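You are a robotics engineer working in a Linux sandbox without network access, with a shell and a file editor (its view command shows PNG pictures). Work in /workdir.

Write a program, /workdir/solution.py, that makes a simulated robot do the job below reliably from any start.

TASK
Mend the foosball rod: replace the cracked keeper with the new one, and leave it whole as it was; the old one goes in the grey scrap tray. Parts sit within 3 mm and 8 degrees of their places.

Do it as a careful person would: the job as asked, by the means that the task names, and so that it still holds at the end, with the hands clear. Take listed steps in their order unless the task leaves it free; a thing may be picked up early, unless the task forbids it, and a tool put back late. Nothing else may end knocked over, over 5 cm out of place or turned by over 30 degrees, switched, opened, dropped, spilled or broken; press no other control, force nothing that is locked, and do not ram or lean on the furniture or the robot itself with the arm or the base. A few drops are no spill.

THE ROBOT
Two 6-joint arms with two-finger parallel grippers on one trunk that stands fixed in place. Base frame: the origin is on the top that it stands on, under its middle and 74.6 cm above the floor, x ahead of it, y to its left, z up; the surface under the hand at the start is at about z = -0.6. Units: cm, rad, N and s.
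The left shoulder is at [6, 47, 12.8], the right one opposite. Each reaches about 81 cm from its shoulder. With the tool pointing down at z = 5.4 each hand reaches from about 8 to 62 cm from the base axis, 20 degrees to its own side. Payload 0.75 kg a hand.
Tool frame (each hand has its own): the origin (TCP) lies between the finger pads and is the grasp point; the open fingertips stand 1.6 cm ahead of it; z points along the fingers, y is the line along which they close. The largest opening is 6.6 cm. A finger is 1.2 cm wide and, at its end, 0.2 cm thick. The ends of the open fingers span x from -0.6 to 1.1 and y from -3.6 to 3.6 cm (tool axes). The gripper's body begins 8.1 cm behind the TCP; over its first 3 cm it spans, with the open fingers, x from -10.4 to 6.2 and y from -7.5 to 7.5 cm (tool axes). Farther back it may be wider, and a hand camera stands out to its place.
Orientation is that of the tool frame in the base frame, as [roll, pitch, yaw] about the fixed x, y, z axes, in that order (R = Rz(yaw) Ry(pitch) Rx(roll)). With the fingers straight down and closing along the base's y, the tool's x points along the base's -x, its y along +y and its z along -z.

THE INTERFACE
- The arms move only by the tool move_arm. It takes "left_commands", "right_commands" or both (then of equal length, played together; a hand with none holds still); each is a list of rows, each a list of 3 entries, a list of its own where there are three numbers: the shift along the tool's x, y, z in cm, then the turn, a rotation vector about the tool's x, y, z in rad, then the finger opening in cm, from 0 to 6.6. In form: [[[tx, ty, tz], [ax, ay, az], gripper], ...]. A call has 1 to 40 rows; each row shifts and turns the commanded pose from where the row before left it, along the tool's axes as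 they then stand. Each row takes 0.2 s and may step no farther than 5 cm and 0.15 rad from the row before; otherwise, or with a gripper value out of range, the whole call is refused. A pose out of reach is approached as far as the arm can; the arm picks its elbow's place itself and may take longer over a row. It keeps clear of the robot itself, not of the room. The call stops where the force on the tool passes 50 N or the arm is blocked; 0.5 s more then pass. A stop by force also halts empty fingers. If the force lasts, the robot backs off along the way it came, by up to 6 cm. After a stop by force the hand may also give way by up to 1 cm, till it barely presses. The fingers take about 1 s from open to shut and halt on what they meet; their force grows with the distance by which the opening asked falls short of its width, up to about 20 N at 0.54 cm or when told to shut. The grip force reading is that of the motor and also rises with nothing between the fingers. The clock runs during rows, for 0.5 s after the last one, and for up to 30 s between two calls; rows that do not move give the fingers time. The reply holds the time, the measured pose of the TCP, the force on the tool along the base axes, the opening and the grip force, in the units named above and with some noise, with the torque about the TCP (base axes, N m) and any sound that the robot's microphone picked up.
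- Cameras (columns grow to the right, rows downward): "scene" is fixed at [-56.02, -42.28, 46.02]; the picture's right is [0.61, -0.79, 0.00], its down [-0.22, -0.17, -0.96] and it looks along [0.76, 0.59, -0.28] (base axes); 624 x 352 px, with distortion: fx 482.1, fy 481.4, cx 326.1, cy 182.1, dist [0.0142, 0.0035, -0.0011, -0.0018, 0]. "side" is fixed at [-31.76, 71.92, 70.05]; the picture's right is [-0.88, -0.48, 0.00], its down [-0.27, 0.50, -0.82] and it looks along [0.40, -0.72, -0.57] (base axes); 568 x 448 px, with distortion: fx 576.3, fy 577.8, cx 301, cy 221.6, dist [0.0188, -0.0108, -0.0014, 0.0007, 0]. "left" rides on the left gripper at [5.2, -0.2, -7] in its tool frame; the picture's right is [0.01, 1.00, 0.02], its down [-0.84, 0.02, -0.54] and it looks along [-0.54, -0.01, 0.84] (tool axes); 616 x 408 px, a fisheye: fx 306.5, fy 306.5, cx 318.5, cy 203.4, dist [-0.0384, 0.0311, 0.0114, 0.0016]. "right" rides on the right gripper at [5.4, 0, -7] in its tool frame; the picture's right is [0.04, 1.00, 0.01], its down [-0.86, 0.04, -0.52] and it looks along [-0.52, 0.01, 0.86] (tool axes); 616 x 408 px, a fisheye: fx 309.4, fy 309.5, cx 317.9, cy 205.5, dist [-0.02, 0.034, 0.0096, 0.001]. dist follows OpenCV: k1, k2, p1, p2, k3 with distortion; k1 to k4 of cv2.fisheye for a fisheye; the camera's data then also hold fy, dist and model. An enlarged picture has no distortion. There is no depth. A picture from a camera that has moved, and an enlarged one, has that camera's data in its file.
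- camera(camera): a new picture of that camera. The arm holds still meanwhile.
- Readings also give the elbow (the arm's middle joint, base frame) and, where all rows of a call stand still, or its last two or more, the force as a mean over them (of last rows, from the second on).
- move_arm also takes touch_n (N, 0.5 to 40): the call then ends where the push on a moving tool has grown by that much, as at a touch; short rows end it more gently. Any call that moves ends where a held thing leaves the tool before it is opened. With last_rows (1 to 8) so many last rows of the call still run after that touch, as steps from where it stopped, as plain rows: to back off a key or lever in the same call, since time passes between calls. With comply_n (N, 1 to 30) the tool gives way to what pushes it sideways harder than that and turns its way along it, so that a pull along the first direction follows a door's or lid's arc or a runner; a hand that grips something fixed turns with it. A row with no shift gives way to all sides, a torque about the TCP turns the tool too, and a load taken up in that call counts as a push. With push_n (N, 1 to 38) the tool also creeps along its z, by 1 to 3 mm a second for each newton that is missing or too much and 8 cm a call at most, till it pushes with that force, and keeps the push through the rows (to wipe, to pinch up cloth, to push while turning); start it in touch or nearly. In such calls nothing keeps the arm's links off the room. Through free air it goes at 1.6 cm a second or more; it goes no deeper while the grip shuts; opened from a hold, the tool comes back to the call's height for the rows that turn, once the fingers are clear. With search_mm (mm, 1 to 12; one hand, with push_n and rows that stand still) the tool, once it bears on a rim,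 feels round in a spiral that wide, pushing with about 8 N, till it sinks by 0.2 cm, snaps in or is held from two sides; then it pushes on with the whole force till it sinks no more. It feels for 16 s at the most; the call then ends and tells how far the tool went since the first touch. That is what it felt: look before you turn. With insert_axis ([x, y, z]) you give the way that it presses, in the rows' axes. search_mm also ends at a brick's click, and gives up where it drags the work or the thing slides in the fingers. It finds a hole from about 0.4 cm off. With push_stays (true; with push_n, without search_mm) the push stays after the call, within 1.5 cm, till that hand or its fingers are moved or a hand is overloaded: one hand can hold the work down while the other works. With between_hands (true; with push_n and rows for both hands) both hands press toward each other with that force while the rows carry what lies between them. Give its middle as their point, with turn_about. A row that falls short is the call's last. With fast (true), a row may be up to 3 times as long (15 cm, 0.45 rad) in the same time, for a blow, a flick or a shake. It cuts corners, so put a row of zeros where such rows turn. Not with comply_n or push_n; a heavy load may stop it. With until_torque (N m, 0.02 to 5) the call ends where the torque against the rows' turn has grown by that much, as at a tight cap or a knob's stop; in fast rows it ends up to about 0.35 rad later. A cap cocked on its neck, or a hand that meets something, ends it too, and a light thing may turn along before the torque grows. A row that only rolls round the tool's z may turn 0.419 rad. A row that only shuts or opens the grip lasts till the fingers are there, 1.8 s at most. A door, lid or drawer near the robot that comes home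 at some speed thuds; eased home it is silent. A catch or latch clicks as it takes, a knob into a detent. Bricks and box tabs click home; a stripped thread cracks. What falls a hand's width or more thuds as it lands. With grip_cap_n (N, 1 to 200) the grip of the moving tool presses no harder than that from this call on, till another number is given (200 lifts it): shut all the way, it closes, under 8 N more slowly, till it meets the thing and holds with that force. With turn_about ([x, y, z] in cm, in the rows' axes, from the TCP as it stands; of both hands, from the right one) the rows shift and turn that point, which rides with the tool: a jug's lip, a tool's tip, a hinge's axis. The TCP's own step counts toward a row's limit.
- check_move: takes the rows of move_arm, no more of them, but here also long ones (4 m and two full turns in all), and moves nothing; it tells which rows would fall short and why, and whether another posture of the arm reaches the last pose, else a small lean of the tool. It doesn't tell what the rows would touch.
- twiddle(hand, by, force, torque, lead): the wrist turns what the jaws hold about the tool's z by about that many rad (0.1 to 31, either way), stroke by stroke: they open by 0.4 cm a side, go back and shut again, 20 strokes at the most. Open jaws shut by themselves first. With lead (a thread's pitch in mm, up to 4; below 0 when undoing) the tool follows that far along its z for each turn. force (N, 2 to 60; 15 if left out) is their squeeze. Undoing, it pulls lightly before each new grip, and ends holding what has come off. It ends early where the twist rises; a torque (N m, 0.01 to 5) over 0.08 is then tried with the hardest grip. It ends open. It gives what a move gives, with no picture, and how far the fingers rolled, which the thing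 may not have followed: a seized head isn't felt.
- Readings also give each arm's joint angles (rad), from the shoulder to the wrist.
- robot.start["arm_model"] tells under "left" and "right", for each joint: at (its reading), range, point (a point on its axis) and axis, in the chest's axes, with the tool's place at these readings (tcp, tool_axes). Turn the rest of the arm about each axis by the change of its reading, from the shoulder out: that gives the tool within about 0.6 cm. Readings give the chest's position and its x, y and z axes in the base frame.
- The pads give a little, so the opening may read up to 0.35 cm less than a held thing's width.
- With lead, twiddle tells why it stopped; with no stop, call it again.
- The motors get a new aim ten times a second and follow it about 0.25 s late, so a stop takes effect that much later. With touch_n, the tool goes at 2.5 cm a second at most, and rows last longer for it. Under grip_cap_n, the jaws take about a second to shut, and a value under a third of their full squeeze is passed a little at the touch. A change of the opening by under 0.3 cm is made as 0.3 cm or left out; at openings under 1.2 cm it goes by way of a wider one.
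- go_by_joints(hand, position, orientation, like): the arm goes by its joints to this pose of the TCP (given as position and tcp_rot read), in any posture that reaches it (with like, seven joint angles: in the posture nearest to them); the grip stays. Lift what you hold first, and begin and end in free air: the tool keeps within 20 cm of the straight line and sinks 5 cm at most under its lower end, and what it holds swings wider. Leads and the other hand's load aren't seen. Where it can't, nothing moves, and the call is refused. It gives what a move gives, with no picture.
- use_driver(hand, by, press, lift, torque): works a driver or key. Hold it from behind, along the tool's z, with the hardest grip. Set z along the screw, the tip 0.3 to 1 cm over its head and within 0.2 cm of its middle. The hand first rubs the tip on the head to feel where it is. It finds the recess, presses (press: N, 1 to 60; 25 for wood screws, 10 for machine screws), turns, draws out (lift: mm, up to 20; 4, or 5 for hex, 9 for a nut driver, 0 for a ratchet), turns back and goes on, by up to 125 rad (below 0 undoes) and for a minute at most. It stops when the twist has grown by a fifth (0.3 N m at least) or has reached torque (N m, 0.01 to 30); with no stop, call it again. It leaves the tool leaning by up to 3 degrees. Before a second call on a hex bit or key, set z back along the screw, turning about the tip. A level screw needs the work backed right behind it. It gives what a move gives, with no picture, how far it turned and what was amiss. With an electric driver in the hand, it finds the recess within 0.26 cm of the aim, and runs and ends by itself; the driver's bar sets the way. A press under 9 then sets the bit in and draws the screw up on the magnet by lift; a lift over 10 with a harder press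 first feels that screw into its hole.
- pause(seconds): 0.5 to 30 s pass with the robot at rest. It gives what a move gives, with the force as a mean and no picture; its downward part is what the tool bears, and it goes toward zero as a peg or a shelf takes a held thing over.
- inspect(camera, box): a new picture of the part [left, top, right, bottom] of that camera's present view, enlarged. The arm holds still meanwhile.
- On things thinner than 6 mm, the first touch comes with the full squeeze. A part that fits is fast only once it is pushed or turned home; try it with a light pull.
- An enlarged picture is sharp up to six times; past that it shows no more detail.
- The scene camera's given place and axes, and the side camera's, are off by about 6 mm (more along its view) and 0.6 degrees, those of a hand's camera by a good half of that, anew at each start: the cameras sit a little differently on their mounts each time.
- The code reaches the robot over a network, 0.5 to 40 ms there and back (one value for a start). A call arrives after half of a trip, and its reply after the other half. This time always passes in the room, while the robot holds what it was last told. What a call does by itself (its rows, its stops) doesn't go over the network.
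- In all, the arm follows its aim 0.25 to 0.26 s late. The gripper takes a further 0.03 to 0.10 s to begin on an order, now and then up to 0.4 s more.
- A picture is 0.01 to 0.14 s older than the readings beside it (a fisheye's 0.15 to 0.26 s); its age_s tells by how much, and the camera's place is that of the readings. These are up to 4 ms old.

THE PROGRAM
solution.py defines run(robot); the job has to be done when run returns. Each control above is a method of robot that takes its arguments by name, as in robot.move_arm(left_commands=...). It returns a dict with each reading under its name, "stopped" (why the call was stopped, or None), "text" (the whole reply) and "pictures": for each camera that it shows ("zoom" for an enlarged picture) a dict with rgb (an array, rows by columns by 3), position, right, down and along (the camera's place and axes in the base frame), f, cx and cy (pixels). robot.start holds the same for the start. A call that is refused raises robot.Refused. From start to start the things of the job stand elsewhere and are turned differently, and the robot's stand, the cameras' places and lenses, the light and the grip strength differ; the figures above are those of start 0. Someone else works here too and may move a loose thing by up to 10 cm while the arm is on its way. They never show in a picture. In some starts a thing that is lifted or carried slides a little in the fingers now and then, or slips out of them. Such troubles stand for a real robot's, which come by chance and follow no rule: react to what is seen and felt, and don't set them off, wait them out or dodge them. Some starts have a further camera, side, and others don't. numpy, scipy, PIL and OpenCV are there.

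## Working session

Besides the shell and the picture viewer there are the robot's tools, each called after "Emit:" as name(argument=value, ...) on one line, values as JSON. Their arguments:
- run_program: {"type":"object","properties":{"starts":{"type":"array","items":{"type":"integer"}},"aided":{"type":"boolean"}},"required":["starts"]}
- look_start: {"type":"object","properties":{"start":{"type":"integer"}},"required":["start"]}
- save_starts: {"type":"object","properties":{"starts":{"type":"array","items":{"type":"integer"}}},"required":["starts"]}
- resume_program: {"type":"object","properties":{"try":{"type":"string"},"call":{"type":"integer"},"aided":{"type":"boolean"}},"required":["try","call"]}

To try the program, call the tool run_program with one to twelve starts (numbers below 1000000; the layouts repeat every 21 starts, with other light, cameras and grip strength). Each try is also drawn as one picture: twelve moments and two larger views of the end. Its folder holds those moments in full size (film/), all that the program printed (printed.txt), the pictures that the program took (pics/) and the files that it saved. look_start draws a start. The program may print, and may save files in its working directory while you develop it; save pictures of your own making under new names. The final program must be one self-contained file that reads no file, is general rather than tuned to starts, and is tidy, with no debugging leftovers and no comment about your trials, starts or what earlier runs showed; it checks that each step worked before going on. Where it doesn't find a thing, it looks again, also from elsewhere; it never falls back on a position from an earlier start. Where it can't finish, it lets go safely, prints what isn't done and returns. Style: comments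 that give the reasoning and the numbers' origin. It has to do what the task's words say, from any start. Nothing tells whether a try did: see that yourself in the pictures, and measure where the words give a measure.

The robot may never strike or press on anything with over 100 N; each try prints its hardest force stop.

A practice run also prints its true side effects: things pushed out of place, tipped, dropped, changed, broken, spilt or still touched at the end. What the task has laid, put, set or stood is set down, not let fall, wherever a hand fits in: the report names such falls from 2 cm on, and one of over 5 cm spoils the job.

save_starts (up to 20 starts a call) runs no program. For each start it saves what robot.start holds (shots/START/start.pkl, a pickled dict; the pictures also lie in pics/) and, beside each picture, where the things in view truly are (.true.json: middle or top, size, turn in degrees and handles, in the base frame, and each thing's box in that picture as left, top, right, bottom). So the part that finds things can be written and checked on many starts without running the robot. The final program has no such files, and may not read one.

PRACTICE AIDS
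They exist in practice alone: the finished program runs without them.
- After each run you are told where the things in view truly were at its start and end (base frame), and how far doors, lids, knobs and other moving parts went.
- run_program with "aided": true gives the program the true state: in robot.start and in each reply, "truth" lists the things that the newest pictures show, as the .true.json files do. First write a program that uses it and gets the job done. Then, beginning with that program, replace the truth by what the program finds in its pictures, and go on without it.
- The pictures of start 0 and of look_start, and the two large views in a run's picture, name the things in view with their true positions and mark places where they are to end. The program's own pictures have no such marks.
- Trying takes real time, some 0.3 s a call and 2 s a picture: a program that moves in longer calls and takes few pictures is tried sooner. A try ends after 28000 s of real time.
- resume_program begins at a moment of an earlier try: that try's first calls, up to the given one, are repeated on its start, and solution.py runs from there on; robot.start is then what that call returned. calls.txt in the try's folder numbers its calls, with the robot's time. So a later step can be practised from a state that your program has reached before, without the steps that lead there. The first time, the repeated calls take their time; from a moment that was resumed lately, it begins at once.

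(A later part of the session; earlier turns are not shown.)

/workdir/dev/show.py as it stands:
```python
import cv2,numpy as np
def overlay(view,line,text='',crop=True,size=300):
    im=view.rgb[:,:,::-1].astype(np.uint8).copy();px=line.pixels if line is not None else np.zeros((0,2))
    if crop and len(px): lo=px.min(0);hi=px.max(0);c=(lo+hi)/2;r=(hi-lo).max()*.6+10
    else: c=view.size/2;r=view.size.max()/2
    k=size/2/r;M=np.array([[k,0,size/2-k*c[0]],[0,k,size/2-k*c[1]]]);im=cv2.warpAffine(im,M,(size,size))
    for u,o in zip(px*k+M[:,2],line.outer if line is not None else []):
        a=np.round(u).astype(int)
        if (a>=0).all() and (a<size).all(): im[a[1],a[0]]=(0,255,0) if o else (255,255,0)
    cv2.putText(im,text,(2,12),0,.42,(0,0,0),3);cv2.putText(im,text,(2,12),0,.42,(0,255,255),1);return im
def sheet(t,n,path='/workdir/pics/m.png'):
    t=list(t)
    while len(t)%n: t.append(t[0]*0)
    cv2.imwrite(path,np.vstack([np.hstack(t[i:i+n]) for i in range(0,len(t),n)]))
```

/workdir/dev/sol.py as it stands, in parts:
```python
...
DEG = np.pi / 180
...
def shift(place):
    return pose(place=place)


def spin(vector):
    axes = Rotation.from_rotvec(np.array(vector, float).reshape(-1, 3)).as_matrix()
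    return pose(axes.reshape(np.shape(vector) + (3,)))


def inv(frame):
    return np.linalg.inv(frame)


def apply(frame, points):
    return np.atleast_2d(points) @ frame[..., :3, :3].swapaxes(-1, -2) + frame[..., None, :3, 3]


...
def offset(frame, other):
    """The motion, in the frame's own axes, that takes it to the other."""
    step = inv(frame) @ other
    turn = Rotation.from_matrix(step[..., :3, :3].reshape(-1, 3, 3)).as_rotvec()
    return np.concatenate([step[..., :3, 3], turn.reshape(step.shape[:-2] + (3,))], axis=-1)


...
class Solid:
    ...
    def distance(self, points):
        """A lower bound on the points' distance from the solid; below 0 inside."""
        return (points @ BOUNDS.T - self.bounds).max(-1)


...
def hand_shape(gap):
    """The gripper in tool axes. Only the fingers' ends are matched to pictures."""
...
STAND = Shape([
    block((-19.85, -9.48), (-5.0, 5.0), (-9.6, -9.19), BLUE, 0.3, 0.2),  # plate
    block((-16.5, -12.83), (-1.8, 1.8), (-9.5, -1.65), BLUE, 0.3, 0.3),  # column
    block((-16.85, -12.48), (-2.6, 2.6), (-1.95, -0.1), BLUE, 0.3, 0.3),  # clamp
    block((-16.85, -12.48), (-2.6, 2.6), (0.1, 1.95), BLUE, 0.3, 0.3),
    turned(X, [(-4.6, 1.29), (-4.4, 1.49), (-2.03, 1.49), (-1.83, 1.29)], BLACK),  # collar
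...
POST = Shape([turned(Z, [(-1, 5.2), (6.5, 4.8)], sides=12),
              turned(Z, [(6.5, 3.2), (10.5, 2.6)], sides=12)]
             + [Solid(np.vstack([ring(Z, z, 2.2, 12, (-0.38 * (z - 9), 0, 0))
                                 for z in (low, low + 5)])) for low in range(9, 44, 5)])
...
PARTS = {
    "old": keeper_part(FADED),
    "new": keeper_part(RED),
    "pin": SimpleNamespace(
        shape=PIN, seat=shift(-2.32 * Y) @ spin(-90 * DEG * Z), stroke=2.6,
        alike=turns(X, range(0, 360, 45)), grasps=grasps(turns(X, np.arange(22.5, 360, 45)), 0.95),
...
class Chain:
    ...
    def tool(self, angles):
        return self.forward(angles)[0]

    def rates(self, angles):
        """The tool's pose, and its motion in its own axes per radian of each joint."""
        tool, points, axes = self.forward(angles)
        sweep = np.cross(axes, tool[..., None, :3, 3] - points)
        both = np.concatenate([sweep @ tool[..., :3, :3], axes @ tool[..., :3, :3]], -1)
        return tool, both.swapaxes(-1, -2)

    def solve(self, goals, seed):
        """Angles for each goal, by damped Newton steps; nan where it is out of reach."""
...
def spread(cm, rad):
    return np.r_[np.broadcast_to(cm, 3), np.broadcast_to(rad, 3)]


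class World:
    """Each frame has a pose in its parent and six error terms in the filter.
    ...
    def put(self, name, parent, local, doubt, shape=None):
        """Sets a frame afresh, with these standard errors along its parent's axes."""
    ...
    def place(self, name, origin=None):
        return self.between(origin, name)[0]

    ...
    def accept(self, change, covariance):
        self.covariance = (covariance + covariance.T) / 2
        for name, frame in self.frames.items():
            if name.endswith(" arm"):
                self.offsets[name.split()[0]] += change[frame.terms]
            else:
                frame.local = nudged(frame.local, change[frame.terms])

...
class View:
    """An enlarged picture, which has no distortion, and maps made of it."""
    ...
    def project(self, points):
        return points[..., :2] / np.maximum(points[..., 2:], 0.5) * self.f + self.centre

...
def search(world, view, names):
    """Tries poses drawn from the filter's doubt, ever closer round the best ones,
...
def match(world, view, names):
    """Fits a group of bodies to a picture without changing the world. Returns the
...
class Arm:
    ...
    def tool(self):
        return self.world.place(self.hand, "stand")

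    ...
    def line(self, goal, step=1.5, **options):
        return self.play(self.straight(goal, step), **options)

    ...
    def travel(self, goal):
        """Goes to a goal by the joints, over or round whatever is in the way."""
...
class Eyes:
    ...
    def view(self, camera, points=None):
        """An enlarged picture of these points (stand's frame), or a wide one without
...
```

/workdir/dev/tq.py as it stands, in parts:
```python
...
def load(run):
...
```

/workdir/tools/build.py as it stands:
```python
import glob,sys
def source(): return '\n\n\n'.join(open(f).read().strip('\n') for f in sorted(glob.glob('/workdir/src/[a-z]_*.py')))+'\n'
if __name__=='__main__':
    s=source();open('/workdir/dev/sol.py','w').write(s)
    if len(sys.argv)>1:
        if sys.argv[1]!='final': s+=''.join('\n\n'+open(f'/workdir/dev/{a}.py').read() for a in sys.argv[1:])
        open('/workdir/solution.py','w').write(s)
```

```bash
cd /workdir && export OMP_NUM_THREADS=1 && python3 dev/tq.py 011_start15
python3 - <<'E'
import glob,json,collections
S={}
for f in sorted(glob.glob('/workdir/shots/*/pics/*.true.json')):
    t=json.load(open(f));t=t if isinstance(t,list) else t.get('things',t)
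    for x in t:
        if 'tray' in x['name'] and len(x['size'])==3: S[int(f.split('/')[3])]=x['size']
print(sorted(S.items()))
E
```

```text
258 stopped in row 4 (left hand): the arm was blocked; the commanded pose is now the measured one
011_start15 left 38
  j 0 K -127.9 off 0.290 res 1.301 |tau| pct [ 0.32  1.86  2.33  5.34 12.45]
  j 1 K -6.0 off -0.098 res 1.685 |tau| pct [0.2  1.07 1.47 2.3  3.09]
  j 2 K -215.3 off -0.513 res 1.869 |tau| pct [1.29 2.23 3.   3.39 4.85]
  j 3 K -89.0 off 0.555 res 0.523 |tau| pct [0.13 0.37 0.55 2.21 4.53]
  j 4 K -85.9 off -1.000 res 2.023 |tau| pct [0.93 1.96 2.84 3.18 3.97]
  j 5 K -15.0 off 0.024 res 0.075 |tau| pct [0.01 0.03 0.15 0.3  0.57]
011_start15 right 149
  j 0 K -67.3 off -0.045 res 0.404 |tau| pct [0.16 0.29 0.43 0.65 1.11]
  j 1 K -43.0 off -0.560 res 1.678 |tau| pct [0.59 1.08 1.38 1.91 4.55]
  j 2 K -244.2 off -0.089 res 1.592 |tau| pct [1.25 2.38 3.25 3.76 5.53]
  j 3 K -10.6 off -0.014 res 0.483 |tau| pct [0.1  0.2  0.28 0.4  0.67]
  j 4 K -77.0 off 0.133 res 1.479 |tau| pct [0.41 1.15 1.49 1.86 3.19]
  j 5 K -0.5 off -0.003 res 0.038 |tau| pct [0.01 0.03 0.04 0.05 0.07]
clock: 48.5
left_position: [13.98, 27.11, 24.04]
left_tcp_rot: [3.131, 0.002, 1.047]
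left_wrist_force: [2.9, -5.3, 4.4]
left_mean force: [2.58, -5.66, 4.18]
left_wrist_torque: [0.16, 0.02, 0.01]
left_finger_gap: 6.6
left_grip_force: 0.0
left_joint angles: [1.196, -0.483, 0.0, 1.993, -0.007, 1.625, -0.901]
left_elbow: [2.8, 55.1, 42.1]
right_position: [18.16, -16.87, 9.5]
right_tcp_rot: [-3.109, -0.005, -1.592]
right_wrist_force: [2.0, 3.5, 0.3]
right_mean force: [1.73, 3.06, 0.22]
right_wrist_torque: [0.16, 0.02, -0.03]
right_finger_gap: 3.09
right_grip_force: 30.3
right_joint angles: [1.208, -0.014, 0.0, 2.049, -0.037, 1.101, -0.328]
right_elbow: [8.02, -41.8, 42.89]
right joints allow a turn about the tool's z of: [3.316, -2.618]
chest position: [-0.0, -0.01, 12.8]
chest axes: [[1.0, 0.0, 0.0], [0.0, 1.0, 0.0], [0.0, 0.0, 1.0]]
clock: 302.3
left_position: [15.03, -2.7, 9.97]
left_tcp_rot: [2.772, 0.443, 2.805]
left_wrist_force: [-0.9, -16.6, 5.4]
left_mean force: [-33.11, 9.15, 6.19]
left_wrist_torque: [0.19, -0.09, 0.2]
left_finger_gap: 1.67
left_grip_force: 30.1
left_joint angles: [1.588, 0.721, 0.0, 1.007, -0.517, 1.656, 1.354]
left_elbow: [5.61, 22.68, 31.39]
right_position: [16.72, -26.29, 24.47]
right_tcp_rot: [-3.096, 0.007, -1.384]
right_wrist_force: [0.7, 2.4, 2.2]
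right_mean force: [1.75, 5.51, 2.56]
right_wrist_torque: [-0.19, 0.06, -0.03]
right_finger_gap: 4.28
right_grip_force: 0.2
right_joint angles: [1.121, -0.436, 0.0, 1.944, -0.033, 1.602, -0.641]
right_elbow: [2.8, -53.6, 42.5]
left joints allow a turn about the tool's z of: [4.363, -1.571]
chest position: [0.01, -0.01, 12.8]
chest axes: [[1.0, 0.0, 0.0], [0.0, 1.0, 0.0], [0.0, 0.0, 1.0]]
stops so far: 1
stopped in row 4 (left hand): the arm was blocked; the commanded pose is now the measured one
[(0, [16.0, 11.1, 3.3]), (2, [17.0, 12.3, 3.3]), (3, [17.1, 13.0, 3.7]), (4, [17.6, 12.9, 3.6]), (5, [16.0, 12.7, 3.4]), (6, [17.5, 12.5, 3.3]), (7, [17.3, 11.4, 3.3]), (8, [17.4, 12.4, 3.7]), (9, [18.2, 11.7, 3.6]), (12, [17.6, 12.9, 3.8]), (13, [17.3, 13.0, 3.7]), (14, [18.4, 11.4, 3.6]), (15, [17.4, 11.9, 3.3]), (16, [16.2, 12.1, 3.8]), (18, [18.0, 12.3, 3.4]), (19, [17.1, 11.9, 3.3]), (21, [16.0, 11.1, 3.3]), (23, [17.0, 12.3, 3.3]), (24, [17.1, 13.0, 3.7]), (25, [17.6, 12.9, 3.6]), (26, [16.0, 12.7, 3.4]), (27, [17.5, 12.5, 3.3]), (28, [17.3, 11.4, 3.3]), (29, [17.4, 12.4, 3.7]), (30, [18.2, 11.7, 3.6]), (33, [17.6, 12.9, 3.8]), (42, [16.0, 11.1, 3.3]), (46, [17.6, 12.9, 3.6]), (51, [18.2, 11.7, 3.6]), (54, [17.6, 12.9, 3.8]), (63, [16.0, 11.1, 3.3]), (67, [17.6, 12.9, 3.6])]
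```

```bash
cd /workdir && export OMP_NUM_THREADS=1 && cat > dev/tq2.py <<'E'
from tq import *
D,R=load('011_start15');start,_=pickle.load(open('/workdir/runs/011_start15/replies.pkl','rb'));w=World(start)
contact=set(range(49,57))|set(range(68,71))|set(range(86,92))|set(range(106,127))|set(range(150,163))|{180}|set(range(193,228))|set(range(244,264))|{284}|set(range(298,314))
rows=[]
for h,d in D.items():
    for r in d:
        o=R[int(r[0])-1][2];T,J=w.chains[h].rates(r[13:]);Jv=T[:3,:3]@J[:3]/100;Jw=T[:3,:3]@J[3:]
        rows.append((int(r[0]),h,r[1:7],Jv,Jw,np.array(o.get(h+'_mean force',o[h+'_wrist_force'])),np.array(o[h+'_wrist_torque'])))
for name,f in dict(pos=lambda Jv,Jw:np.linalg.pinv(Jv.T),full=lambda Jv,Jw:np.linalg.inv(np.vstack([Jv,Jw]).T)[:3],
   **{f'd{l}':(lambda Jv,Jw,l=l:np.linalg.solve(np.vstack([Jv,Jw])@np.vstack([Jv,Jw]).T+l*np.eye(6),np.vstack([Jv,Jw]))[:3]) for l in (1e-4,1e-3,2.5e-3,1e-2)}).items():
  for sel in (0,1):
    S=[r for r in rows if (r[0] in contact)==sel]
    A=np.vstack([f(r[3],r[4])*r[2] for r in S]);b=np.concatenate([r[5] for r in S]);k=np.linalg.lstsq(A,b,rcond=None)[0]
    print(name,sel,k,(A@k-b).std(),b.std())
for r in rows:
    if r[1]=='left': print(r[0],(r[2]*1000).round(),r[5].round(),r[6])
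E
cd dev && python3 tq2.py
```

```text
258 stopped in row 4 (left hand): the arm was blocked; the commanded pose is now the measured one
pos 0 [    26.65    -73.2    -156.8     -79.85    -20.13 159425.78] 3.6293403664557915 4.64851218081678
pos 1 [ -129.65   -72.98  -304.44  -185.58  -136.3  53129.69] 3.784774013601329 8.100230086890273
full 0 [  7.45 -47.26 -58.96  32.85  46.53 -11.62] 3.1363181770289232 4.64851218081678
full 1 [-189.32  -44.91 -119.68  -18.85   54.69   54.45] 4.775037957966414 8.100230086890273
d0.0001 0 [  8.   -48.15 -62.01  31.07  44.25 -11.81] 3.095155432700006 4.64851218081678
d0.0001 1 [-189.37  -45.39 -120.49  -19.18   54.5    54.4 ] 4.770370133609186 8.100230086890273
d0.001 0 [  7.62 -54.97 -79.11  22.75  31.05 -10.37] 2.9153082103948655 4.64851218081678
d0.001 1 [-189.68  -49.46 -127.44  -22.29   52.29   53.88] 4.732720243332836 8.100230086890273
d0.0025 0 [  4.66 -64.05 -95.64  16.01  15.27  -6.92] 2.8343970781970134 4.64851218081678
d0.0025 1 [-189.88  -55.39 -138.07  -27.63   47.29   52.96] 4.683715722674665 8.100230086890273
d0.01 0 [  -2.8   -89.87 -132.87    2.75  -29.51    1.49] 2.9867443611566307 4.64851218081678
d0.01 1 [-189.93  -75.93 -182.42  -52.89   13.32   50.97] 4.560315252635877 8.100230086890273
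1 [-2. -3.  0.  5.  2. -5.] [ 3. -6.  4.] [0.21 0.01 0.01]
76 [-5. -4.  0.  9.  1. -9.] [ 3. -6.  4.] [-0.01  0.05 -0.01]
77 [-2. -3.  5. 14. -2.  8.] [ 2. 15. -3.] [-0.12  0.07 -0.12]
79 [ -6. -41.   7.  11.  -2.   1.] [ -2. -21.   1.] [ 0.14 -0.05  0.04]
80 [ -5. -41.  -5.   4.  -3.  -6.] [-0. -2. -4.] [-0.03  0.01 -0.03]
82 [ -2. -41.  10.  11.  -8.   2.] [ -0. -18.   0.] [ 0.14 -0.1   0.05]
83 [  3. -38.   5.   8.   3.   2.] [  0. -15.  -1.] [-0.16  0.07 -0.1 ]
85 [ -2. -38.   3.  11.   1.   4.] [ -1. -18.  -0.] [ 0.13 -0.1   0.1 ]
86 [ -2. -39.   4.   9.  -1.   3.] [-0. -7. -0.] [-0.03  0.   -0.09]
88 [ 13. -38.   2.  12.   6.  14.] [ 7.  4. -5.] [-0.28  0.26 -0.36]
89 [ 28. -40.   6.  16.  12.  20.] [10. -5. -4.] [-0.26  0.31 -0.43]
90 [ 41. -41.   9.  22.  17.  23.] [ 15. -11.  -6.] [-0.33  0.39 -0.49]
91 [  1. -31.  -7.  11.  -0.   2.] [ 2.  3. -1.] [-0.19  0.   -0.12]
92 [  2. -31.  -5.   9.  -0.   1.] [ 0. -2.  0.] [-0.16 -0.07 -0.13]
93 [  0. -31.  -6.   8.  -0.   0.] [ 1.  3. -0.] [-0.2  -0.01 -0.1 ]
97 [-8. -4.  3.  8. -1. -4.] [ 2. -6.  4.] [0.2  0.03 0.  ]
234 [-1.  8.  6. 12. -4.  7.] [-1. -3.  3.] [ 0.16 -0.05  0.07]
238 [ -6. -33.   5.  11.  -5.  -1.] [ -2. -15.  -2.] [ 0.13 -0.07  0.08]
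239 [ -4. -33. -10.  10.  -2.   0.] [-2. -7. -3.] [ 0.14 -0.03  0.1 ]
240 [ -1. -34.  -8.   8.   1.   1.] [ 0. -4. -4.] [-0.14  0.07 -0.1 ]
244 [ -7. -35.   8.  11.  -7.  -3.] [ -2. -14.  -0.] [0.14 0.02 0.13]
245 [ -7. -37.   9.  10.  -7.  -5.] [ -2. -16.  -0.] [0.13 0.06 0.1 ]
246 [ -7. -36.   6.   8.  -6.  -6.] [ -1. -16.  -1.] [0.15 0.08 0.12]
247 [-11. -14. -22.  -8.  -1.  -5.] [-2. 14. -9.] [-0.16  0.15  0.02]
248 [-21. -24.   2.  -8. -15.  -7.] [-9. -9.  3.] [ 0.27 -0.03  0.37]
249 [-21. -11. -18. -15.  -8. -10.] [-8. 19. -5.] [-0.09  0.03  0.2 ]
250 [-35. -20.   1. -17. -15. -12.] [-13.  -9.   5.] [ 0.15 -0.03  0.31]
251 [-44. -10. -14. -29. -17. -19.] [-15.  24.  -6.] [-0.13 -0.2   0.29]
252 [-52. -22.  13. -29. -22. -17.] [-20.  -8.   6.] [ 0.34 -0.21  0.5 ]
253 [-66. -10. -11. -34. -18. -25.] [-23.  17.   0.] [-0.08 -0.32  0.42]
254 [-81. -23.  12. -37. -36. -28.] [-26.  -1.   7.] [ 0.41 -0.26  0.75]
255 [-96. -19.   1. -39. -37. -34.] [-28.  10.   4.] [ 0.29 -0.29  0.76]
256 [-111.  -21.    5.  -43.  -47.  -37.] [-30.  15.   4.] [ 0.37 -0.3   0.9 ]
257 [-123.  -24.   12.  -46.  -50.  -38.] [-34.   4.   8.] [ 0.54 -0.32  0.99]
259 [-1. -0. -0.  1. -0. -3.] [ -2. -15.   5.] [ 0.15 -0.12  0.24]
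263 [-0. -0. -2. -2. -0. -1.] [-1. -9.  2.] [-0.08 -0.09  0.  ]
264 [  8.  22. -20. -10.   7.   4.] [ 2. 18. -4.] [-0.14  0.04 -0.1 ]
268 [ 22.  -4.   8.  -7. -11.  20.] [ 1. -7.  4.] [0.21 0.   0.02]
```

```bash
cd /workdir/dev && export OMP_NUM_THREADS=1 && sed -n 1,8p tq2.py > tq3.py && cat >> tq3.py <<'E'
P=[(a,b) for a,b in zip(rows,rows[1:]) if a[1]==b[1] and abs(a[3]-b[3]).max()<0.012]
def M(r,L,l):
    J=np.vstack([r[3],r[4]*L]);A=np.linalg.solve(J@J.T+l*l*np.eye(6),J);A[3:]*=L;return A
res=[]
for L in (.01,.02,.05,.1,.2,1):
  for l in (.001,.01,.02,.05,.1,.2):
    S=[(a,b) for a,b in P if a[0] not in contact and b[0] not in contact]
    A=np.vstack([M(a,L,l)[:3]*(b[2]-a[2]) for a,b in S])[:,:5];y=np.concatenate([b[5]-a[5] for a,b in S]);k=np.linalg.lstsq(A,y,rcond=None)[0]
    res.append(((A@k-y).std().round(2),y.std().round(2),L,l,k.round()))
for r in sorted(res,key=lambda r:r[0])[:6]:print(r)
for r in rows:
    if r[1]=='right' and (35<=r[0]<=70 or 143<r[0]<152 or 218<r[0]<224 or 300<r[0]<307): print(r[0],(r[2]*1000).round(),r[5].round(),r[6], (r[3].T@r[5]+r[4].T@r[6]).round(1))
E
python3 tq3.py
```

```text
258 stopped in row 4 (left hand): the arm was blocked; the commanded pose is now the measured one
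(np.float64(2.78), np.float64(4.73), 1, 0.02, array([ -58.,  -65., -126.,  -35.,  121.]))
(np.float64(2.78), np.float64(4.73), 1, 0.05, array([ -62.,  -75., -160.,  -33.,  120.]))
(np.float64(2.79), np.float64(4.73), 0.02, 0.001, array([ -57.,  -63., -120.,  -35.,  120.]))
(np.float64(2.79), np.float64(4.73), 0.05, 0.001, array([ -57.,  -63., -119.,  -35.,  120.]))
(np.float64(2.79), np.float64(4.73), 0.1, 0.001, array([ -57.,  -62., -119.,  -35.,  120.]))
(np.float64(2.79), np.float64(4.73), 0.2, 0.001, array([ -57.,  -62., -119.,  -35.,  120.]))
35 [ 5.  8. -6.  4. -5.  5.] [-2. -6. -2.] [-0.17  0.09  0.  ] [-0.3  0.6  2.4 -0.1  1.5 -0. ]
37 [ 3. 11.  5.  3. -4.  1.] [1. 0. 4.] [-0.16  0.12 -0.06] [-0.5 -1.2 -1.1 -0.2  0.1  0.1]
39 [ -4.  13.   5.  10.  -3. -10.] [0. 0. 3.] [ 0.06 -0.02  0.  ] [-0.2 -1.1 -0.9 -0.1 -0.1  0. ]
40 [ -9.   9.   5.  14.  -2. -12.] [-1.  1.  2.] [-0.19 -0.02 -0.02] [ 0.5 -0.7 -0.7  0.2  0.1  0. ]
41 [ -7. -19.   5.  10.  -1. -11.] [ 2.  7. -1.] [-0.01  0.08  0.  ] [ 0.2  0.1 -2.   0.1 -1.4 -0. ]
42 [ -1. -21.   6.   8.   2.  -5.] [ 3.  6. -2.] [ 0.2  -0.14  0.03] [-0.2  0.5 -1.7 -0.2 -1.6 -0. ]
44 [ -2. -18.  -7.   3.   3.  -6.] [ 0. -0. -5.] [ 0.25  0.   -0.03] [-0.1  1.6  1.2  0.1 -0.2  0. ]
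45 [ -4. -17.   2.   6.   2.  -8.] [3. 7. 1.] [-0.24  0.07 -0.05] [-0.1 -0.2 -2.5 -0.1 -1.3  0. ]
46 [ -1. -15.  -8.  12.   7.  -9.] [ 0. -2. -4.] [ 0.19 -0.06  0.05] [-0.2  1.3  1.4 -0.1  0.1 -0. ]
47 [-2.  8.  1. 11.  4. -8.] [1. 2. 3.] [-0.06  0.08 -0.01] [-0.1 -1.1 -1.4 -0.  -0.3  0. ]
48 [-3.  8. -9. 12. -0. -9.] [-3. -5. -2.] [-0.09 -0.01 -0.01] [0.5 1.  2.6 0.3 1.3 0. ]
49 [-1.  9. -8.  7.  1. -4.] [-2. -5. -0.] [ 0.01 -0.07  0.04] [ 0.1  0.2  1.8  0.   1.1 -0. ]
51 [-7. -8. 14.  4.  6. -9.] [ 2. 13.  5.] [-0.22  0.14 -0.07] [ 0.7 -1.9 -5.3  0.4 -2.3  0.1]
52 [ -9.  -8.  10.   6.   8. -10.] [1. 9. 3.] [ 0.16 -0.03 -0.03] [ 0.7 -1.5 -3.9  0.4 -1.9  0. ]
53 [-5. -9.  7.  7.  3. -9.] [1. 7. 2.] [ 0.08  0.07 -0.06] [ 0.5 -0.8 -2.7  0.3 -1.4  0.1]
54 [ -6. -18.   5.   8.   0. -12.] [2. 8. 0.] [-0.17  0.13 -0.04] [ 0.2 -0.1 -2.5  0.1 -1.4  0. ]
55 [ -3. -16.   5.   8.  -1.  -9.] [2. 8. 0.] [-0.18  0.09 -0.05] [ 0.2 -0.1 -2.5  0.1 -1.4  0. ]
56 [-3. -9. -1. 11.  6. -4.] [2. 3. 0.] [ 0.16  0.02 -0.03] [-0.2 -0.3 -1.4 -0.  -0.8  0. ]
61 [  8.  12.  -0. -32.  -9.  37.] [1. 0. 4.] [0.03 0.14 0.17] [ 0.1 -0.9 -1.2  0.2  0.1 -0.1]
65 [  3.  15.   1. -23.  -5.  18.] [ 1. -0.  4.] [0.02 0.19 0.14] [-0.1 -1.1 -1.3  0.2  0.  -0. ]
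66 [  4.  16.   1. -21.  -6.  15.] [ 2. -1.  4.] [0.05 0.17 0.14] [-0.2 -1.  -1.3  0.1 -0.1 -0. ]
67 [  3.  17.   2. -20.  -9.  14.] [1. 0. 4.] [0.03 0.15 0.14] [-0.  -0.9 -1.2  0.1  0.  -0.1]
68 [  3.  24.  -1. -19.  -9.  14.] [-3. -7. 15.] [-0.21  0.45  0.23] [-0.8 -2.8 -0.8 -0.2  0.5 -0. ]
69 [ -0.   5.  -8. -13.  -4.   6.] [-4. -5.  5.] [-0.09  0.19 -0.01] [-0.2 -0.4  1.5 -0.3  0.6  0.1]
70 [ -8.   5.   2. -29. -12.   3.] [-2.  6.  4.] [ 0.15  0.03 -0.09] [ 1.4 -1.1 -1.2  0.7  0.8  0.1]
144 [ -2. -33.  -5.  20.   0.  -6.] [ 0. 18.  0.] [-0.2  -0.03 -0.01] [-0.6 -1.  -3.6 -0.  -3.1  0. ]
145 [ -1. -40. -12.  16.   3.  -3.] [ 0. -0. -5.] [ 0.16 -0.07 -0.05] [-0.   3.2  1.9 -0.2  0.4 -0. ]
146 [  1. -43.  -5.   7.  -0.   7.] [-0.  2. -4.] [ 0.14  0.04 -0.04] [ 0.2  2.5  1.   0.  -0.2  0. ]
147 [  2. -46.   2.  15. -10.  -2.] [ 1.  0. -5.] [ 0.18  0.06 -0.03] [-0.4  3.3  1.9 -0.2  0.3  0. ]
148 [  2. -47.   9.  16.  -8.  -4.] [ 0. 19. -1.] [-0.24 -0.07  0.03] [-0.3  0.  -3.  -0.  -2.9 -0. ]
149 [ -0. -44.  -9.  19.   1.  -3.] [ 1.  4. -5.] [ 0.15  0.03 -0.06] [-0.9  3.   1.1 -0.3 -0.4  0.1]
150 [ -3.  10.  16.  24.  -7. -18.] [0. 2. 7.] [0.1  0.17 0.15] [-0.  -4.7 -3.4  0.3 -1.2 -0.1]
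151 [ -2.  12.  12.  21.  -1. -14.] [-0.  2.  7.] [0.12 0.14 0.08] [ 0.2 -4.5 -3.2  0.3 -1.  -0. ]
219 [  7.   6. -10.  10.   2.   2.] [-1. -9. -3.] [ 0.18 -0.05  0.04] [-0.7  1.6  3.6 -0.3  1.7 -0. ]
220 [ 7.  4. -9. 12.  2.  1.] [  0. -10.  -3.] [ 0.14 -0.07  0.08] [-1.2  1.6  3.7 -0.5  1.8 -0.1]
221 [ 10.   9. -15.  10.  -6.   3.] [ -2. -18.  -0.] [ 0.07 -0.02  0.03] [-1.2  0.6  5.3 -0.5  3.3 -0. ]
222 [ 10.  12. -19.  14. -12.  -1.] [ -3. -22.   1.] [ 0.01 -0.01  0.01] [-1.5 -0.1  6.  -0.5  4.2 -0. ]
223 [  1.   7. -12.   8.  -0.  -2.] [ -3. -10.  -1.] [-0.27  0.04  0.  ] [ 0.1  0.9  3.6 -0.   2.4 -0. ]
301 [ 4. -0.  0. -0. -4. 10.] [-3. -5.  2.] [0.03 0.09 0.16] [ 0.5 -0.4  1.5 -0.5  1.  -0. ]
302 [ 5.  0.  1.  2. -6.  9.] [-4. -6.  3.] [0.01 0.09 0.18] [ 0.6 -0.7  1.5 -0.5  1.2 -0.1]
303 [ 15.  13.  -7.  20. -12.  -3.] [ -7. -28.  12.] [-0.02  0.04 -0.1 ] [-1.1 -2.7  5.2 -1.9  2.5  0.1]
304 [ 22.  11. -12.  34. -16.  -3.] [ -6. -37.  10.] [0.03 0.2  0.09] [-2.3 -2.   7.8 -3.   2.7  0.1]
305 [ 24.   7. -14.  42. -18.  -2.] [ -6. -38.   8.] [0.08 0.19 0.1 ] [-2.3 -1.3  8.9 -3.4  2.7  0. ]
306 [ 0. -5.  6.  3.  2. -4.] [-4. -1. -1.] [ 0.03 -0.13 -0.15] [ 1.1  0.5  1.3 -0.2  0.5  0. ]
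```

```bash
cd /workdir && export OMP_NUM_THREADS=1 && grep -h "robot's body" runs/0*/log.txt | cut -c1-420 | head -5; cat > dev/exp1.py <<'E'
import pickle
def run(robot):
    w=World(robot.start);w.put("stand",None,shift(9.5*Z),spread(0,0))
    out=[]
    R=Arm(robot,w,'right');L=Arm(robot,w,'left')
    R.travel(inv(w.place('stand'))@shift((16,-26,24))@spin(-50*DEG*Z)@spin(np.pi*X))
    L.travel(inv(w.place('stand'))@shift((16,12,22))@spin(40*DEG*Z)@spin(np.pi*X))
    for c,b in (('left',[120,10,510,400]),('right',[120,10,510,400])): robot.inspect(camera=c,box=b)
    for c in w.fixed:
        Eyes(robot,w).view(c,np.array(list(itertools.product((-8,6),(-6,6),(-10,14)))))
    T=L.chain.tool(L.angles+L.lead)
    S=shift((9.4,-2.4,9.3))@spin(-104*DEG*Z)
    for lean,tilt,flip in itertools.product((-67.5,-22.5,22.5),(0,15,30,45),(0,180)):
        g=S@PARTS['pin'].seat@spin(lean*DEG*X)@spin(tilt*DEG*Y)@spin(flip*DEG*Z)@spin(np.pi*X)@shift((-.2,0,-.95))
        way=(S@PARTS['pin'].seat)[:3,0]
        P=np.array([T]+[shift(d*way)@g for d in np.arange(-5,7,0.4)])
        rows=[[m[:3].tolist(),m[3:].tolist(),1.7] for m in offset(P[:-1],P[1:])]
        o=robot.check_move(left_commands=rows)
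        out.append(((lean,tilt,flip),P,{k:v for k,v in o.items() if k!='pictures'}))
    pickle.dump((robot.start,out),open('chk.pkl','wb'))
E
python3 tools/build.py exp1
```

```text
107 t111 l remove_pin>take_off>slide 4 p [ 1.19 -3.3   0.72] F [13. 23.  2.] g 1.46 29.5 left hand out of reach, approached as far as the arm can: row 2 (row 2: the arm would meet the robot's body; short by 0.3 cm and 0.0 rad)
```

Emit:
run_program(starts=[12], aided=true)

```text
start 12: the program ran to its end; ended at 15 s after 30 calls; force stops 0; side effects: none; picture: runs/012_start12/film.png
truly, at the start (base frame, cm): new keeper middle [11.9, -20.7, 5.7], turned -77.0 degrees; yellow lock pin middle [8.4, -2.2, 9.2], turned -104.0 degrees; black end bumper middle [6.2, -14.6, 9.2], turned 76.0 degrees; cracked keeper middle [9.4, -2.4, 7.1], turned -104.0 degrees; grey scrap tray top [0.2, 17.8, -0.4], turned -97.0 degrees; leaflet middle [36.4, -11.6, 12.5], turned -111.0 degrees; figure holder middle [-0.3, -12.1, 0.9], turned 64.0 degrees; grey scrap tray middle [0.2, 17.8, 1.1], turned -97.0 degrees
truly, at the end (base frame, cm): new keeper middle [11.9, -20.7, 5.7], turned -77.0 degrees; yellow lock pin middle [8.4, -2.2, 9.2], turned -104.0 degrees; black end bumper middle [6.2, -14.6, 9.2], turned 76.0 degrees; cracked keeper middle [9.4, -2.4, 7.1], turned -104.0 degrees; grey scrap tray top [0.2, 17.8, -0.4], turned -97.0 degrees; grey scrap tray middle [0.2, 17.8, 1.1], turned -97.0 degrees; leaflet middle [36.4, -11.6, 12.5], turned -111.0 degrees; figure holder middle [-0.3, -12.1, 0.9], turned 64.0 degrees
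```

```bash
cd /workdir && export OMP_NUM_THREADS=1 && python3 - <<'E'
import pickle
s,out=pickle.load(open('runs/012_start12/chk.pkl','rb'))
print(out[0][2].keys())
for k,P,o in out: print(k,o['text'][:260].replace('\n',' | '))
print(out[10][2])
E
cat tools/pics.py; ls runs/012_start12/pics; python3 tools/pics.py 012_start12 560 3 4 5 6
```

```text
dict_keys(['stopped', 'text', 'left hand would fall short', 'truth'])
(-67.5, 0, 0) left hand would fall short: row 1, 2, 3, 4, 5, 6, 7, 8, 9, 10, 11, 12, 13, 14, 15, 16, 17, 18, 19, 20, 21, 22, 23, 24, 25, 26, 27, 28, 29, 30 (row 1: joint 5 at its end (1 is at the shoulder); short by 7.5 cm and 0.838 rad; no clear posture reaches the last po
(-67.5, 0, 180) left hand would fall short: row 1, 2, 3, 4, 5, 6, 7, 8, 9, 10, 11, 12, 13, 14, 15, 16, 17, 18, 19, 20, 21, 22, 23, 24, 25, 26, 27, 28, 29, 30 (row 1: joint 5 at its end (1 is at the shoulder); short by 10.5 cm and 0.75 rad; no clear posture reaches the last po
(-67.5, 15, 0) left hand would fall short: row 1, 2, 3, 4, 5, 6, 7, 8, 9, 10, 11, 12, 13, 14, 15, 16, 17, 18, 19, 20, 21, 22, 23, 24, 25, 26, 27, 28, 29, 30 (row 1: joint 5 at its end (1 is at the shoulder); short by 5.6 cm and 0.576 rad; no clear posture reaches the last po
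(-67.5, 15, 180) left hand would fall short: row 1, 2, 3, 4, 5, 6, 7, 8, 9, 10, 11, 12, 13, 14, 15, 16, 17, 18, 19, 20, 21, 22, 23, 24, 25, 26, 27, 28, 29, 30 (row 1: joint 5 at its end (1 is at the shoulder); short by 10.1 cm and 0.768 rad; no clear posture reaches the last p
(-67.5, 30, 0) left hand would fall short: row 1, 2, 3, 4, 5, 6, 7, 8, 9, 10, 11, 12, 13, 14, 15, 16, 17, 18, 19, 20, 21, 22, 23, 24, 25, 26, 27, 28, 29, 30 (row 1: the arm would meet the robot's body; short by 7.1 cm and 0.716 rad; no clear posture reaches the last pose fro
(-67.5, 30, 180) left hand would fall short: row 1, 2, 3, 4, 5, 6, 7, 8, 9, 10, 11, 12, 13, 14, 15, 16, 17, 18, 19, 20, 21, 22, 23, 24, 25, 26, 27, 28, 29, 30 (row 1: joint 5 at its end (1 is at the shoulder); short by 8.8 cm and 0.716 rad; no clear posture reaches the last po
(-67.5, 45, 0) left hand would fall short: row 1, 2, 3, 4, 5, 6, 7, 8, 9, 10, 11, 12, 13, 14, 15, 16, 17, 18, 19, 20, 21, 22, 23, 24, 25, 26, 27, 28, 29, 30 (row 1: the arm would meet the robot's body; short by 8.5 cm and 0.82 rad; no clear posture reaches the last pose from
(-67.5, 45, 180) left hand would fall short: row 1, 2, 3, 4, 5, 6, 7, 8, 9, 10, 11, 12, 13, 14, 15, 16, 17, 18, 19, 20, 21, 22, 23, 24, 25, 26, 27, 28, 29, 30 (row 1: the arm would meet the robot's body; short by 10.0 cm and 0.908 rad; no clear posture reaches the last pose fr
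(-22.5, 0, 0) left hand would fall short: row 28, 29, 30 (row 28: the arm would meet the robot's body; short by 0.3 cm and 0.0 rad; no clear posture reaches the last pose from here)
(-22.5, 0, 180) left hand would fall short: row 13, 14, 15, 16, 17, 18, 19, 20, 21, 22, 23, 24, 25, 26, 27, 28, 29, 30 (row 13: the arm would meet the robot's body; short by 0.7 cm and 0.0 rad; no clear posture reaches the last pose from here)
(-22.5, 15, 0) left hand would fall short: row 17, 18, 19, 20, 21, 22, 23, 24, 25, 26, 27, 28, 29, 30 (row 17: the arm would meet the robot's body; short by 0.6 cm and 0.0 rad; no clear posture reaches the last pose from here)
(-22.5, 15, 180) left hand would fall short: row 1, 2, 3, 4, 5, 6, 7, 8, 9, 10, 11, 12, 13, 14, 15, 16, 17, 18, 19, 20, 21, 22, 23, 24, 25, 26, 27, 28, 29, 30 (row 1: the arm would meet the robot's body; short by 2.8 cm and 0.14 rad; no clear posture reaches the last pose from
(-22.5, 30, 0) left hand would fall short: row 3, 4, 5, 6, 7, 8, 9, 10, 11, 12, 13, 14, 15, 16, 17, 18, 19, 20, 21, 22, 23, 24, 25, 26, 27, 28, 29, 30 (row 3: the arm would meet the robot's body; short by 0.6 cm and 0.0 rad; no clear posture reaches the last pose from here)
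(-22.5, 30, 180) left hand would fall short: row 1, 2, 3, 4, 5, 6, 7, 8, 9, 10, 11, 12, 13, 14, 15, 16, 17, 18, 19, 20, 21, 22, 23, 24, 25, 26, 27, 28, 29, 30 (row 1: the arm would meet the robot's body; short by 7.2 cm and 0.419 rad; no clear posture reaches the last pose fro
(-22.5, 45, 0) left hand would fall short: row 1, 2, 3, 4, 5, 6, 7, 8, 9, 10, 11, 12, 13, 14, 15, 16, 17, 18, 19, 20, 21, 22, 23, 24, 25, 26, 27, 28, 29, 30 (row 1: the arm would meet the robot's body; short by 3.9 cm and 0.401 rad; no clear posture reaches the last pose fro
(-22.5, 45, 180) left hand would fall short: row 1, 2, 3, 4, 5, 6, 7, 8, 9, 10, 11, 12, 13, 14, 15, 16, 17, 18, 19, 20, 21, 22, 23, 24, 25, 26, 27, 28, 29, 30 (row 1: the arm would meet the robot's body; short by 9.1 cm and 0.611 rad; no clear posture reaches the last pose fro
(22.5, 0, 0) left hand would fall short: row 26, 27, 28, 29, 30 (row 26: the arm would meet the robot's body; short by 0.6 cm and 0.0 rad; no clear posture reaches the last pose from here)
(22.5, 0, 180) left hand would fall short: row 26, 27, 28, 29, 30 (row 26: the arm would meet the robot's body; short by 0.3 cm and 0.0 rad; no clear posture reaches the last pose from here)
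(22.5, 15, 0) left hand would fall short: row 25, 26, 27, 28, 29, 30 (row 25: the arm would meet the robot's body; short by 0.6 cm and 0.0 rad; no clear posture reaches the last pose from here)
(22.5, 15, 180) left hand would fall short: row 5, 6, 7, 8, 9, 10, 11, 12, 13, 14, 15, 16, 17, 18, 19, 20, 21, 22, 23, 24, 25, 26, 27, 28, 29, 30 (row 5: the arm would meet the robot's body; short by 0.4 cm and 0.0 rad; no clear posture reaches the last pose from here)
(22.5, 30, 0) left hand would fall short: row 10, 11, 12, 13, 14, 15, 16, 17, 18, 19, 20, 21, 22, 23, 24, 25, 26, 27, 28, 29, 30 (row 10: the arm would meet the robot's body; short by 0.7 cm and 0.0 rad; no clear posture reaches the last pose from here)
(22.5, 30, 180) left hand would fall short: row 1, 2, 3, 4, 5, 6, 7, 8, 9, 10, 11, 12, 13, 14, 15, 16, 17, 18, 19, 20, 21, 22, 23, 24, 25, 26, 27, 28, 29, 30 (row 1: the arm would meet the robot's body; short by 4.2 cm and 0.209 rad; no clear posture reaches the last pose fro
(22.5, 45, 0) left hand would fall short: row 4, 5, 6, 7, 8, 9, 10, 11, 12, 13, 14, 15, 16, 17, 18, 19, 20, 21, 22, 23, 24, 25, 26, 27, 28, 29, 30 (row 4: the arm would meet the robot's body; short by 0.5 cm and 0.0 rad; no clear posture reaches the last pose from here)
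(22.5, 45, 180) left hand would fall short: row 1, 2, 3, 4, 5, 6, 7, 8, 9, 10, 11, 12, 13, 14, 15, 16, 17, 18, 19, 20, 21, 22, 23, 24, 25, 26, 27, 28, 29, 30 (row 1: the arm would meet the robot's body; short by 7.4 cm and 0.419 rad; no clear posture reaches the last pose fro
{'stopped': None, 'text': "left hand would fall short: row 17, 18, 19, 20, 21, 22, 23, 24, 25, 26, 27, 28, 29, 30 (row 17: the arm would meet the robot's body; short by 0.6 cm and 0.0 rad; no clear posture reaches the last pose from here)", 'left hand would fall short': "row 17, 18, 19, 20, 21, 22, 23, 24, 25, 26, 27, 28, 29, 30 (row 17: the arm would meet the robot's body; short by 0.6 cm and 0.0 rad; no clear posture reaches the last pose from here)", 'truth': [{'name': 'new keeper', 'centre': [11.9, -20.7, 5.7], 'size': [3.6, 2.8, 13.1], 'yaw': -77.0, 'tilt': 0, 'foot_top_z': [-0.8, 12.3]}, {'name': 'yellow lock pin', 'centre': [8.4, -2.2, 9.2], 'size': [1.9, 1.9, 4.3], 'yaw': -104.0, 'tilt': 90, 'foot_top_z': [8.2, 10.1]}, {'name': 'black end bumper', 'centre': [6.2, -14.6, 9.2], 'size': [3.2, 3.2, 3.4], 'yaw': 76.0, 'tilt': 90, 'foot_top_z': [7.6, 10.8]}, {'name': 'cracked keeper', 'centre': [9.4, -2.4, 7.1], 'size': [3.6, 2.8, 13.1], 'yaw': -104.0, 'tilt': 0, 'foot_top_z': [0.5, 13.6]}, {'name': 'grey scrap tray', 'top': [0.2, 17.8, -0.4], 'size': [16.4, 11.6], 'yaw': -97.0}, {'name': 'grey scrap tray', 'centre': [0.2, 17.8, 1.1], 'size': [17.6, 12.9, 3.8], 'yaw': -97.0, 'tilt': 0, 'foot_top_z': [-0.8, 3.0]}, {'name': 'leaflet', 'centre': [36.4, -11.6, 12.5], 'size': [42.0, 19.3, 26.5], 'yaw': -111.0, 'tilt': 0, 'foot_top_z': [-0.8, 25.7]}, {'name': 'figure holder', 'centre': [-0.3, -12.1, 0.9], 'size': [7.0, 6.0, 3.4], 'yaw': 64.0, 'tilt': 180, 'foot_top_z': [-0.8, 2.6]}]}
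import sys,cv2,glob,numpy as np,os;sys.path.insert(0,'/workdir/dev')
from show import sheet
if os.path.exists('/workdir/pics/m.png'): os.remove('/workdir/pics/m.png')
S=int(sys.argv[2]);t=[];D=f'/workdir/runs/{sys.argv[1]}'
calls=[l.split()[0] for l in open(D+'/calls.txt') if l.split()[3:4] in(['inspect'],['camera'])];files=sorted([f for f in glob.glob(D+'/pics/*.png') if '/000_' not in f],key=lambda f:int(os.path.basename(f).split('_')[0]))
for n in sys.argv[3:]:
    im=cv2.imread(files[calls.index(n)]);k=S/max(im.shape);im=cv2.resize(im,None,fx=k,fy=k,interpolation=cv2.INTER_AREA)
    o=np.zeros((S,S,3),np.uint8);o[:im.shape[0],:im.shape[1]]=im[:S,:S];cv2.putText(o,n,(2,12),0,.45,(0,255,255),1);t.append(o)
sheet(t,min(len(t),1240//S))
000_left.json
000_left.png
000_right.json
000_right.png
000_scene.json
000_scene.png
000_side.json
000_side.png
005_zoom.json
005_zoom.png
006_zoom.json
006_zoom.png
007_zoom.json
007_zoom.png
008_zoom.json
008_zoom.png
```

View /workdir/pics/m.png

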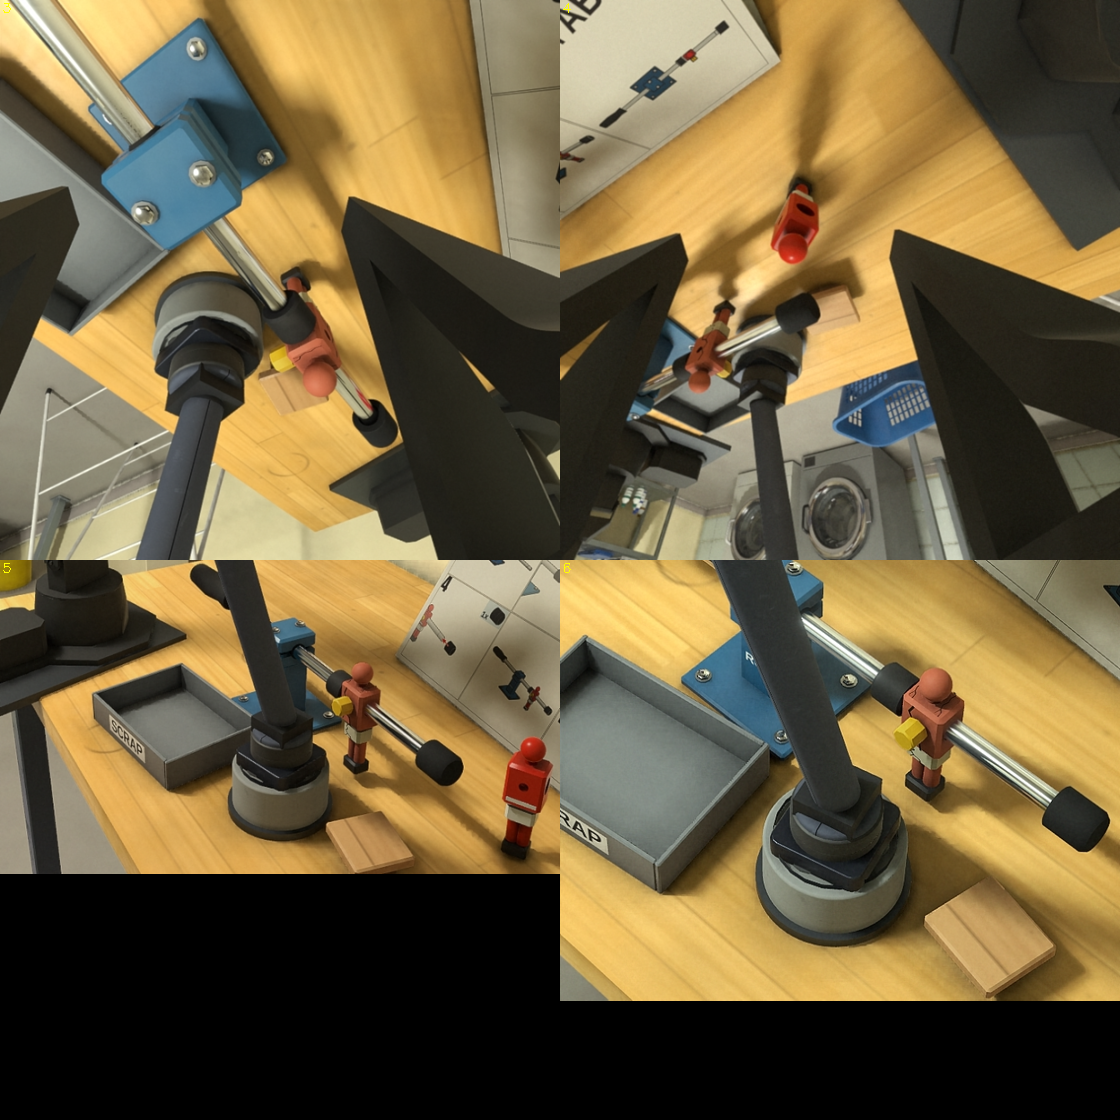

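```bash
cd /workdir/dev && export OMP_NUM_THREADS=1 && cat > x2.py <<'E'
import pickle,re,json
from sol import *
np.set_printoptions(precision=1,suppress=True,linewidth=200)
s,out=pickle.load(open('../runs/012_start12/chk.pkl','rb'))
for k,P,o in out:
    r=int(re.search(r'row (\d+)',o['text'])[1])
    if r>1:
      for gap in (1.7,6.6):
        sk=hand_shape(gap).skin;p=apply(P[r],sk);d=np.min([so.distance(p) for so in POST.solids],0);i=d.argmin()
        print(k,'d %.1f'%(-5+.4*(r-1)),gap,'%.1f'%d[i],sk[i],p[i],P[r][:3,2],end=' | ' if gap<2 else '\n')
ims=[]
for n in (7,8):
    j=json.load(open(f'../runs/012_start12/pics/00{n}_zoom.json'));im=cv2.imread(f'../runs/012_start12/pics/00{n}_zoom.png');j['rgb']=im[:,:,::-1];cam=['scene','side'][n-7]
    w=World(s);w.put('stand',None,shift((9.4,-2.4,9.2))@spin(-104*DEG*Z),spread(.03,.003),STAND)
    for nm in ('old','pin','bumper'): w.put(nm,'stand',PARTS[nm].seat,spread(.01,.001),PARTS[nm].shape)
    v=View(cam,j);f=match(w,v,['stand','old','pin','bumper']);print(f.shares);w.accept(f.change,f.covariance)
    for so in POST.solids:
        px=v.project(apply(inv(w.place(v.eye)),so.corners));cv2.polylines(im,[cv2.convexHull(px.astype(np.int32))],True,(0,255,0),1)
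    for p in f.line.pixels: cv2.circle(im,tuple(p.round().astype(int)),1,(255,0,255),-1)
    ims.append(im[:492,:620])
h=max(i.shape[0] for i in ims);cv2.imwrite('../pics/m.png',np.hstack([np.pad(i,((0,h-i.shape[0]),(0,0),(0,0))) for i in ims]))
E
python3 x2.py
```

```text
(-22.5, 0, 0) d 5.8 1.7 -1.8 [ 0.8 -1.   1.6] [ 0.7 -1.   8.3] [ 0.1  0.4 -0.9] | (-22.5, 0, 0) d 5.8 6.6 -0.9 [ 5.4  1.2 -7.6] [-4.  -1.3 17.7] [ 0.1  0.4 -0.9]
(-22.5, 0, 180) d -0.2 1.7 -1.0 [-10.4  -2.4  -9.8] [-3.4 -1.2 20.2] [ 0.1  0.4 -0.9] | (-22.5, 0, 180) d -0.2 6.6 -1.0 [-10.4  -2.4  -9.8] [-3.4 -1.2 20.2] [ 0.1  0.4 -0.9]
(-22.5, 15, 0) d 1.4 1.7 -1.2 [ 6.2  1.2 -7.6] [-2.3 -1.  16. ] [ 0.3  0.3 -0.9] | (-22.5, 15, 0) d 1.4 6.6 -1.2 [ 6.2  1.2 -7.6] [-2.3 -1.  16. ] [ 0.3  0.3 -0.9]
(-22.5, 30, 0) d -4.2 1.7 0.9 [ 6.2  1.2 -9.5] [ 0.8 -1.5 15.3] [ 0.6  0.2 -0.8] | (-22.5, 30, 0) d -4.2 6.6 0.9 [ 6.2  1.2 -9.5] [ 0.8 -1.5 15.3] [ 0.6  0.2 -0.8]
(22.5, 0, 0) d 5.0 1.7 -1.4 [0.8 1.  1.6] [1.8 0.2 8.3] [-0.1 -0.4 -0.9] | (22.5, 0, 0) d 5.0 6.6 -0.2 [ 2.5 -3.7 -5.5] [-0.2 -1.  16.7] [-0.1 -0.4 -0.9]
(22.5, 0, 180) d 5.0 1.7 -1.3 [-0.4 -0.9  0.8] [1.9 0.4 9.1] [-0.1 -0.4 -0.9] | (22.5, 0, 180) d 5.0 6.6 -0.7 [-2.7  3.7 -5.5] [-0.7 -0.8 16.7] [-0.1 -0.4 -0.9]
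(22.5, 15, 0) d 4.6 1.7 -1.5 [ 2.5 -2.7 -5.5] [-1.2 -0.1 15.5] [ 0.2 -0.4 -0.9] | (22.5, 15, 0) d 4.6 6.6 -1.3 [ 2.4 -3.7 -6.4] [-1.4 -0.7 16.7] [ 0.2 -0.4 -0.9]
(22.5, 15, 180) d -3.4 1.7 -1.0 [-10.4   2.4  -9.8] [-2.   1.2 17.3] [ 0.2 -0.4 -0.9] | (22.5, 15, 180) d -3.4 6.6 -1.0 [-10.4   2.4  -9.8] [-2.   1.2 17.3] [ 0.2 -0.4 -0.9]
(22.5, 30, 0) d -1.4 1.7 -0.6 [ 6.2 -1.2 -9.5] [-1.3  1.5 15.3] [ 0.4 -0.4 -0.8] | (22.5, 30, 0) d -1.4 6.6 -0.6 [ 6.2 -1.2 -9.5] [-1.3  1.5 15.3] [ 0.4 -0.4 -0.8]
(22.5, 45, 0) d -3.8 1.7 -1.5 [ 6.2 -1.2 -8.6] [ 0.2 -0.3 12. ] [ 0.6 -0.4 -0.7] | (22.5, 45, 0) d -3.8 6.6 -1.5 [ 6.2 -1.2 -8.6] [ 0.2 -0.3 12. ] [ 0.6 -0.4 -0.7]
{'stand': np.float32(0.82178617), 'old': np.float32(0.9509629), 'pin': np.float32(1.0), 'bumper': np.float32(0.99834394)}
{'stand': np.float32(0.822468), 'old': np.float32(0.96825397), 'pin': np.float32(0.98039216), 'bumper': np.float32(1.0)}
```

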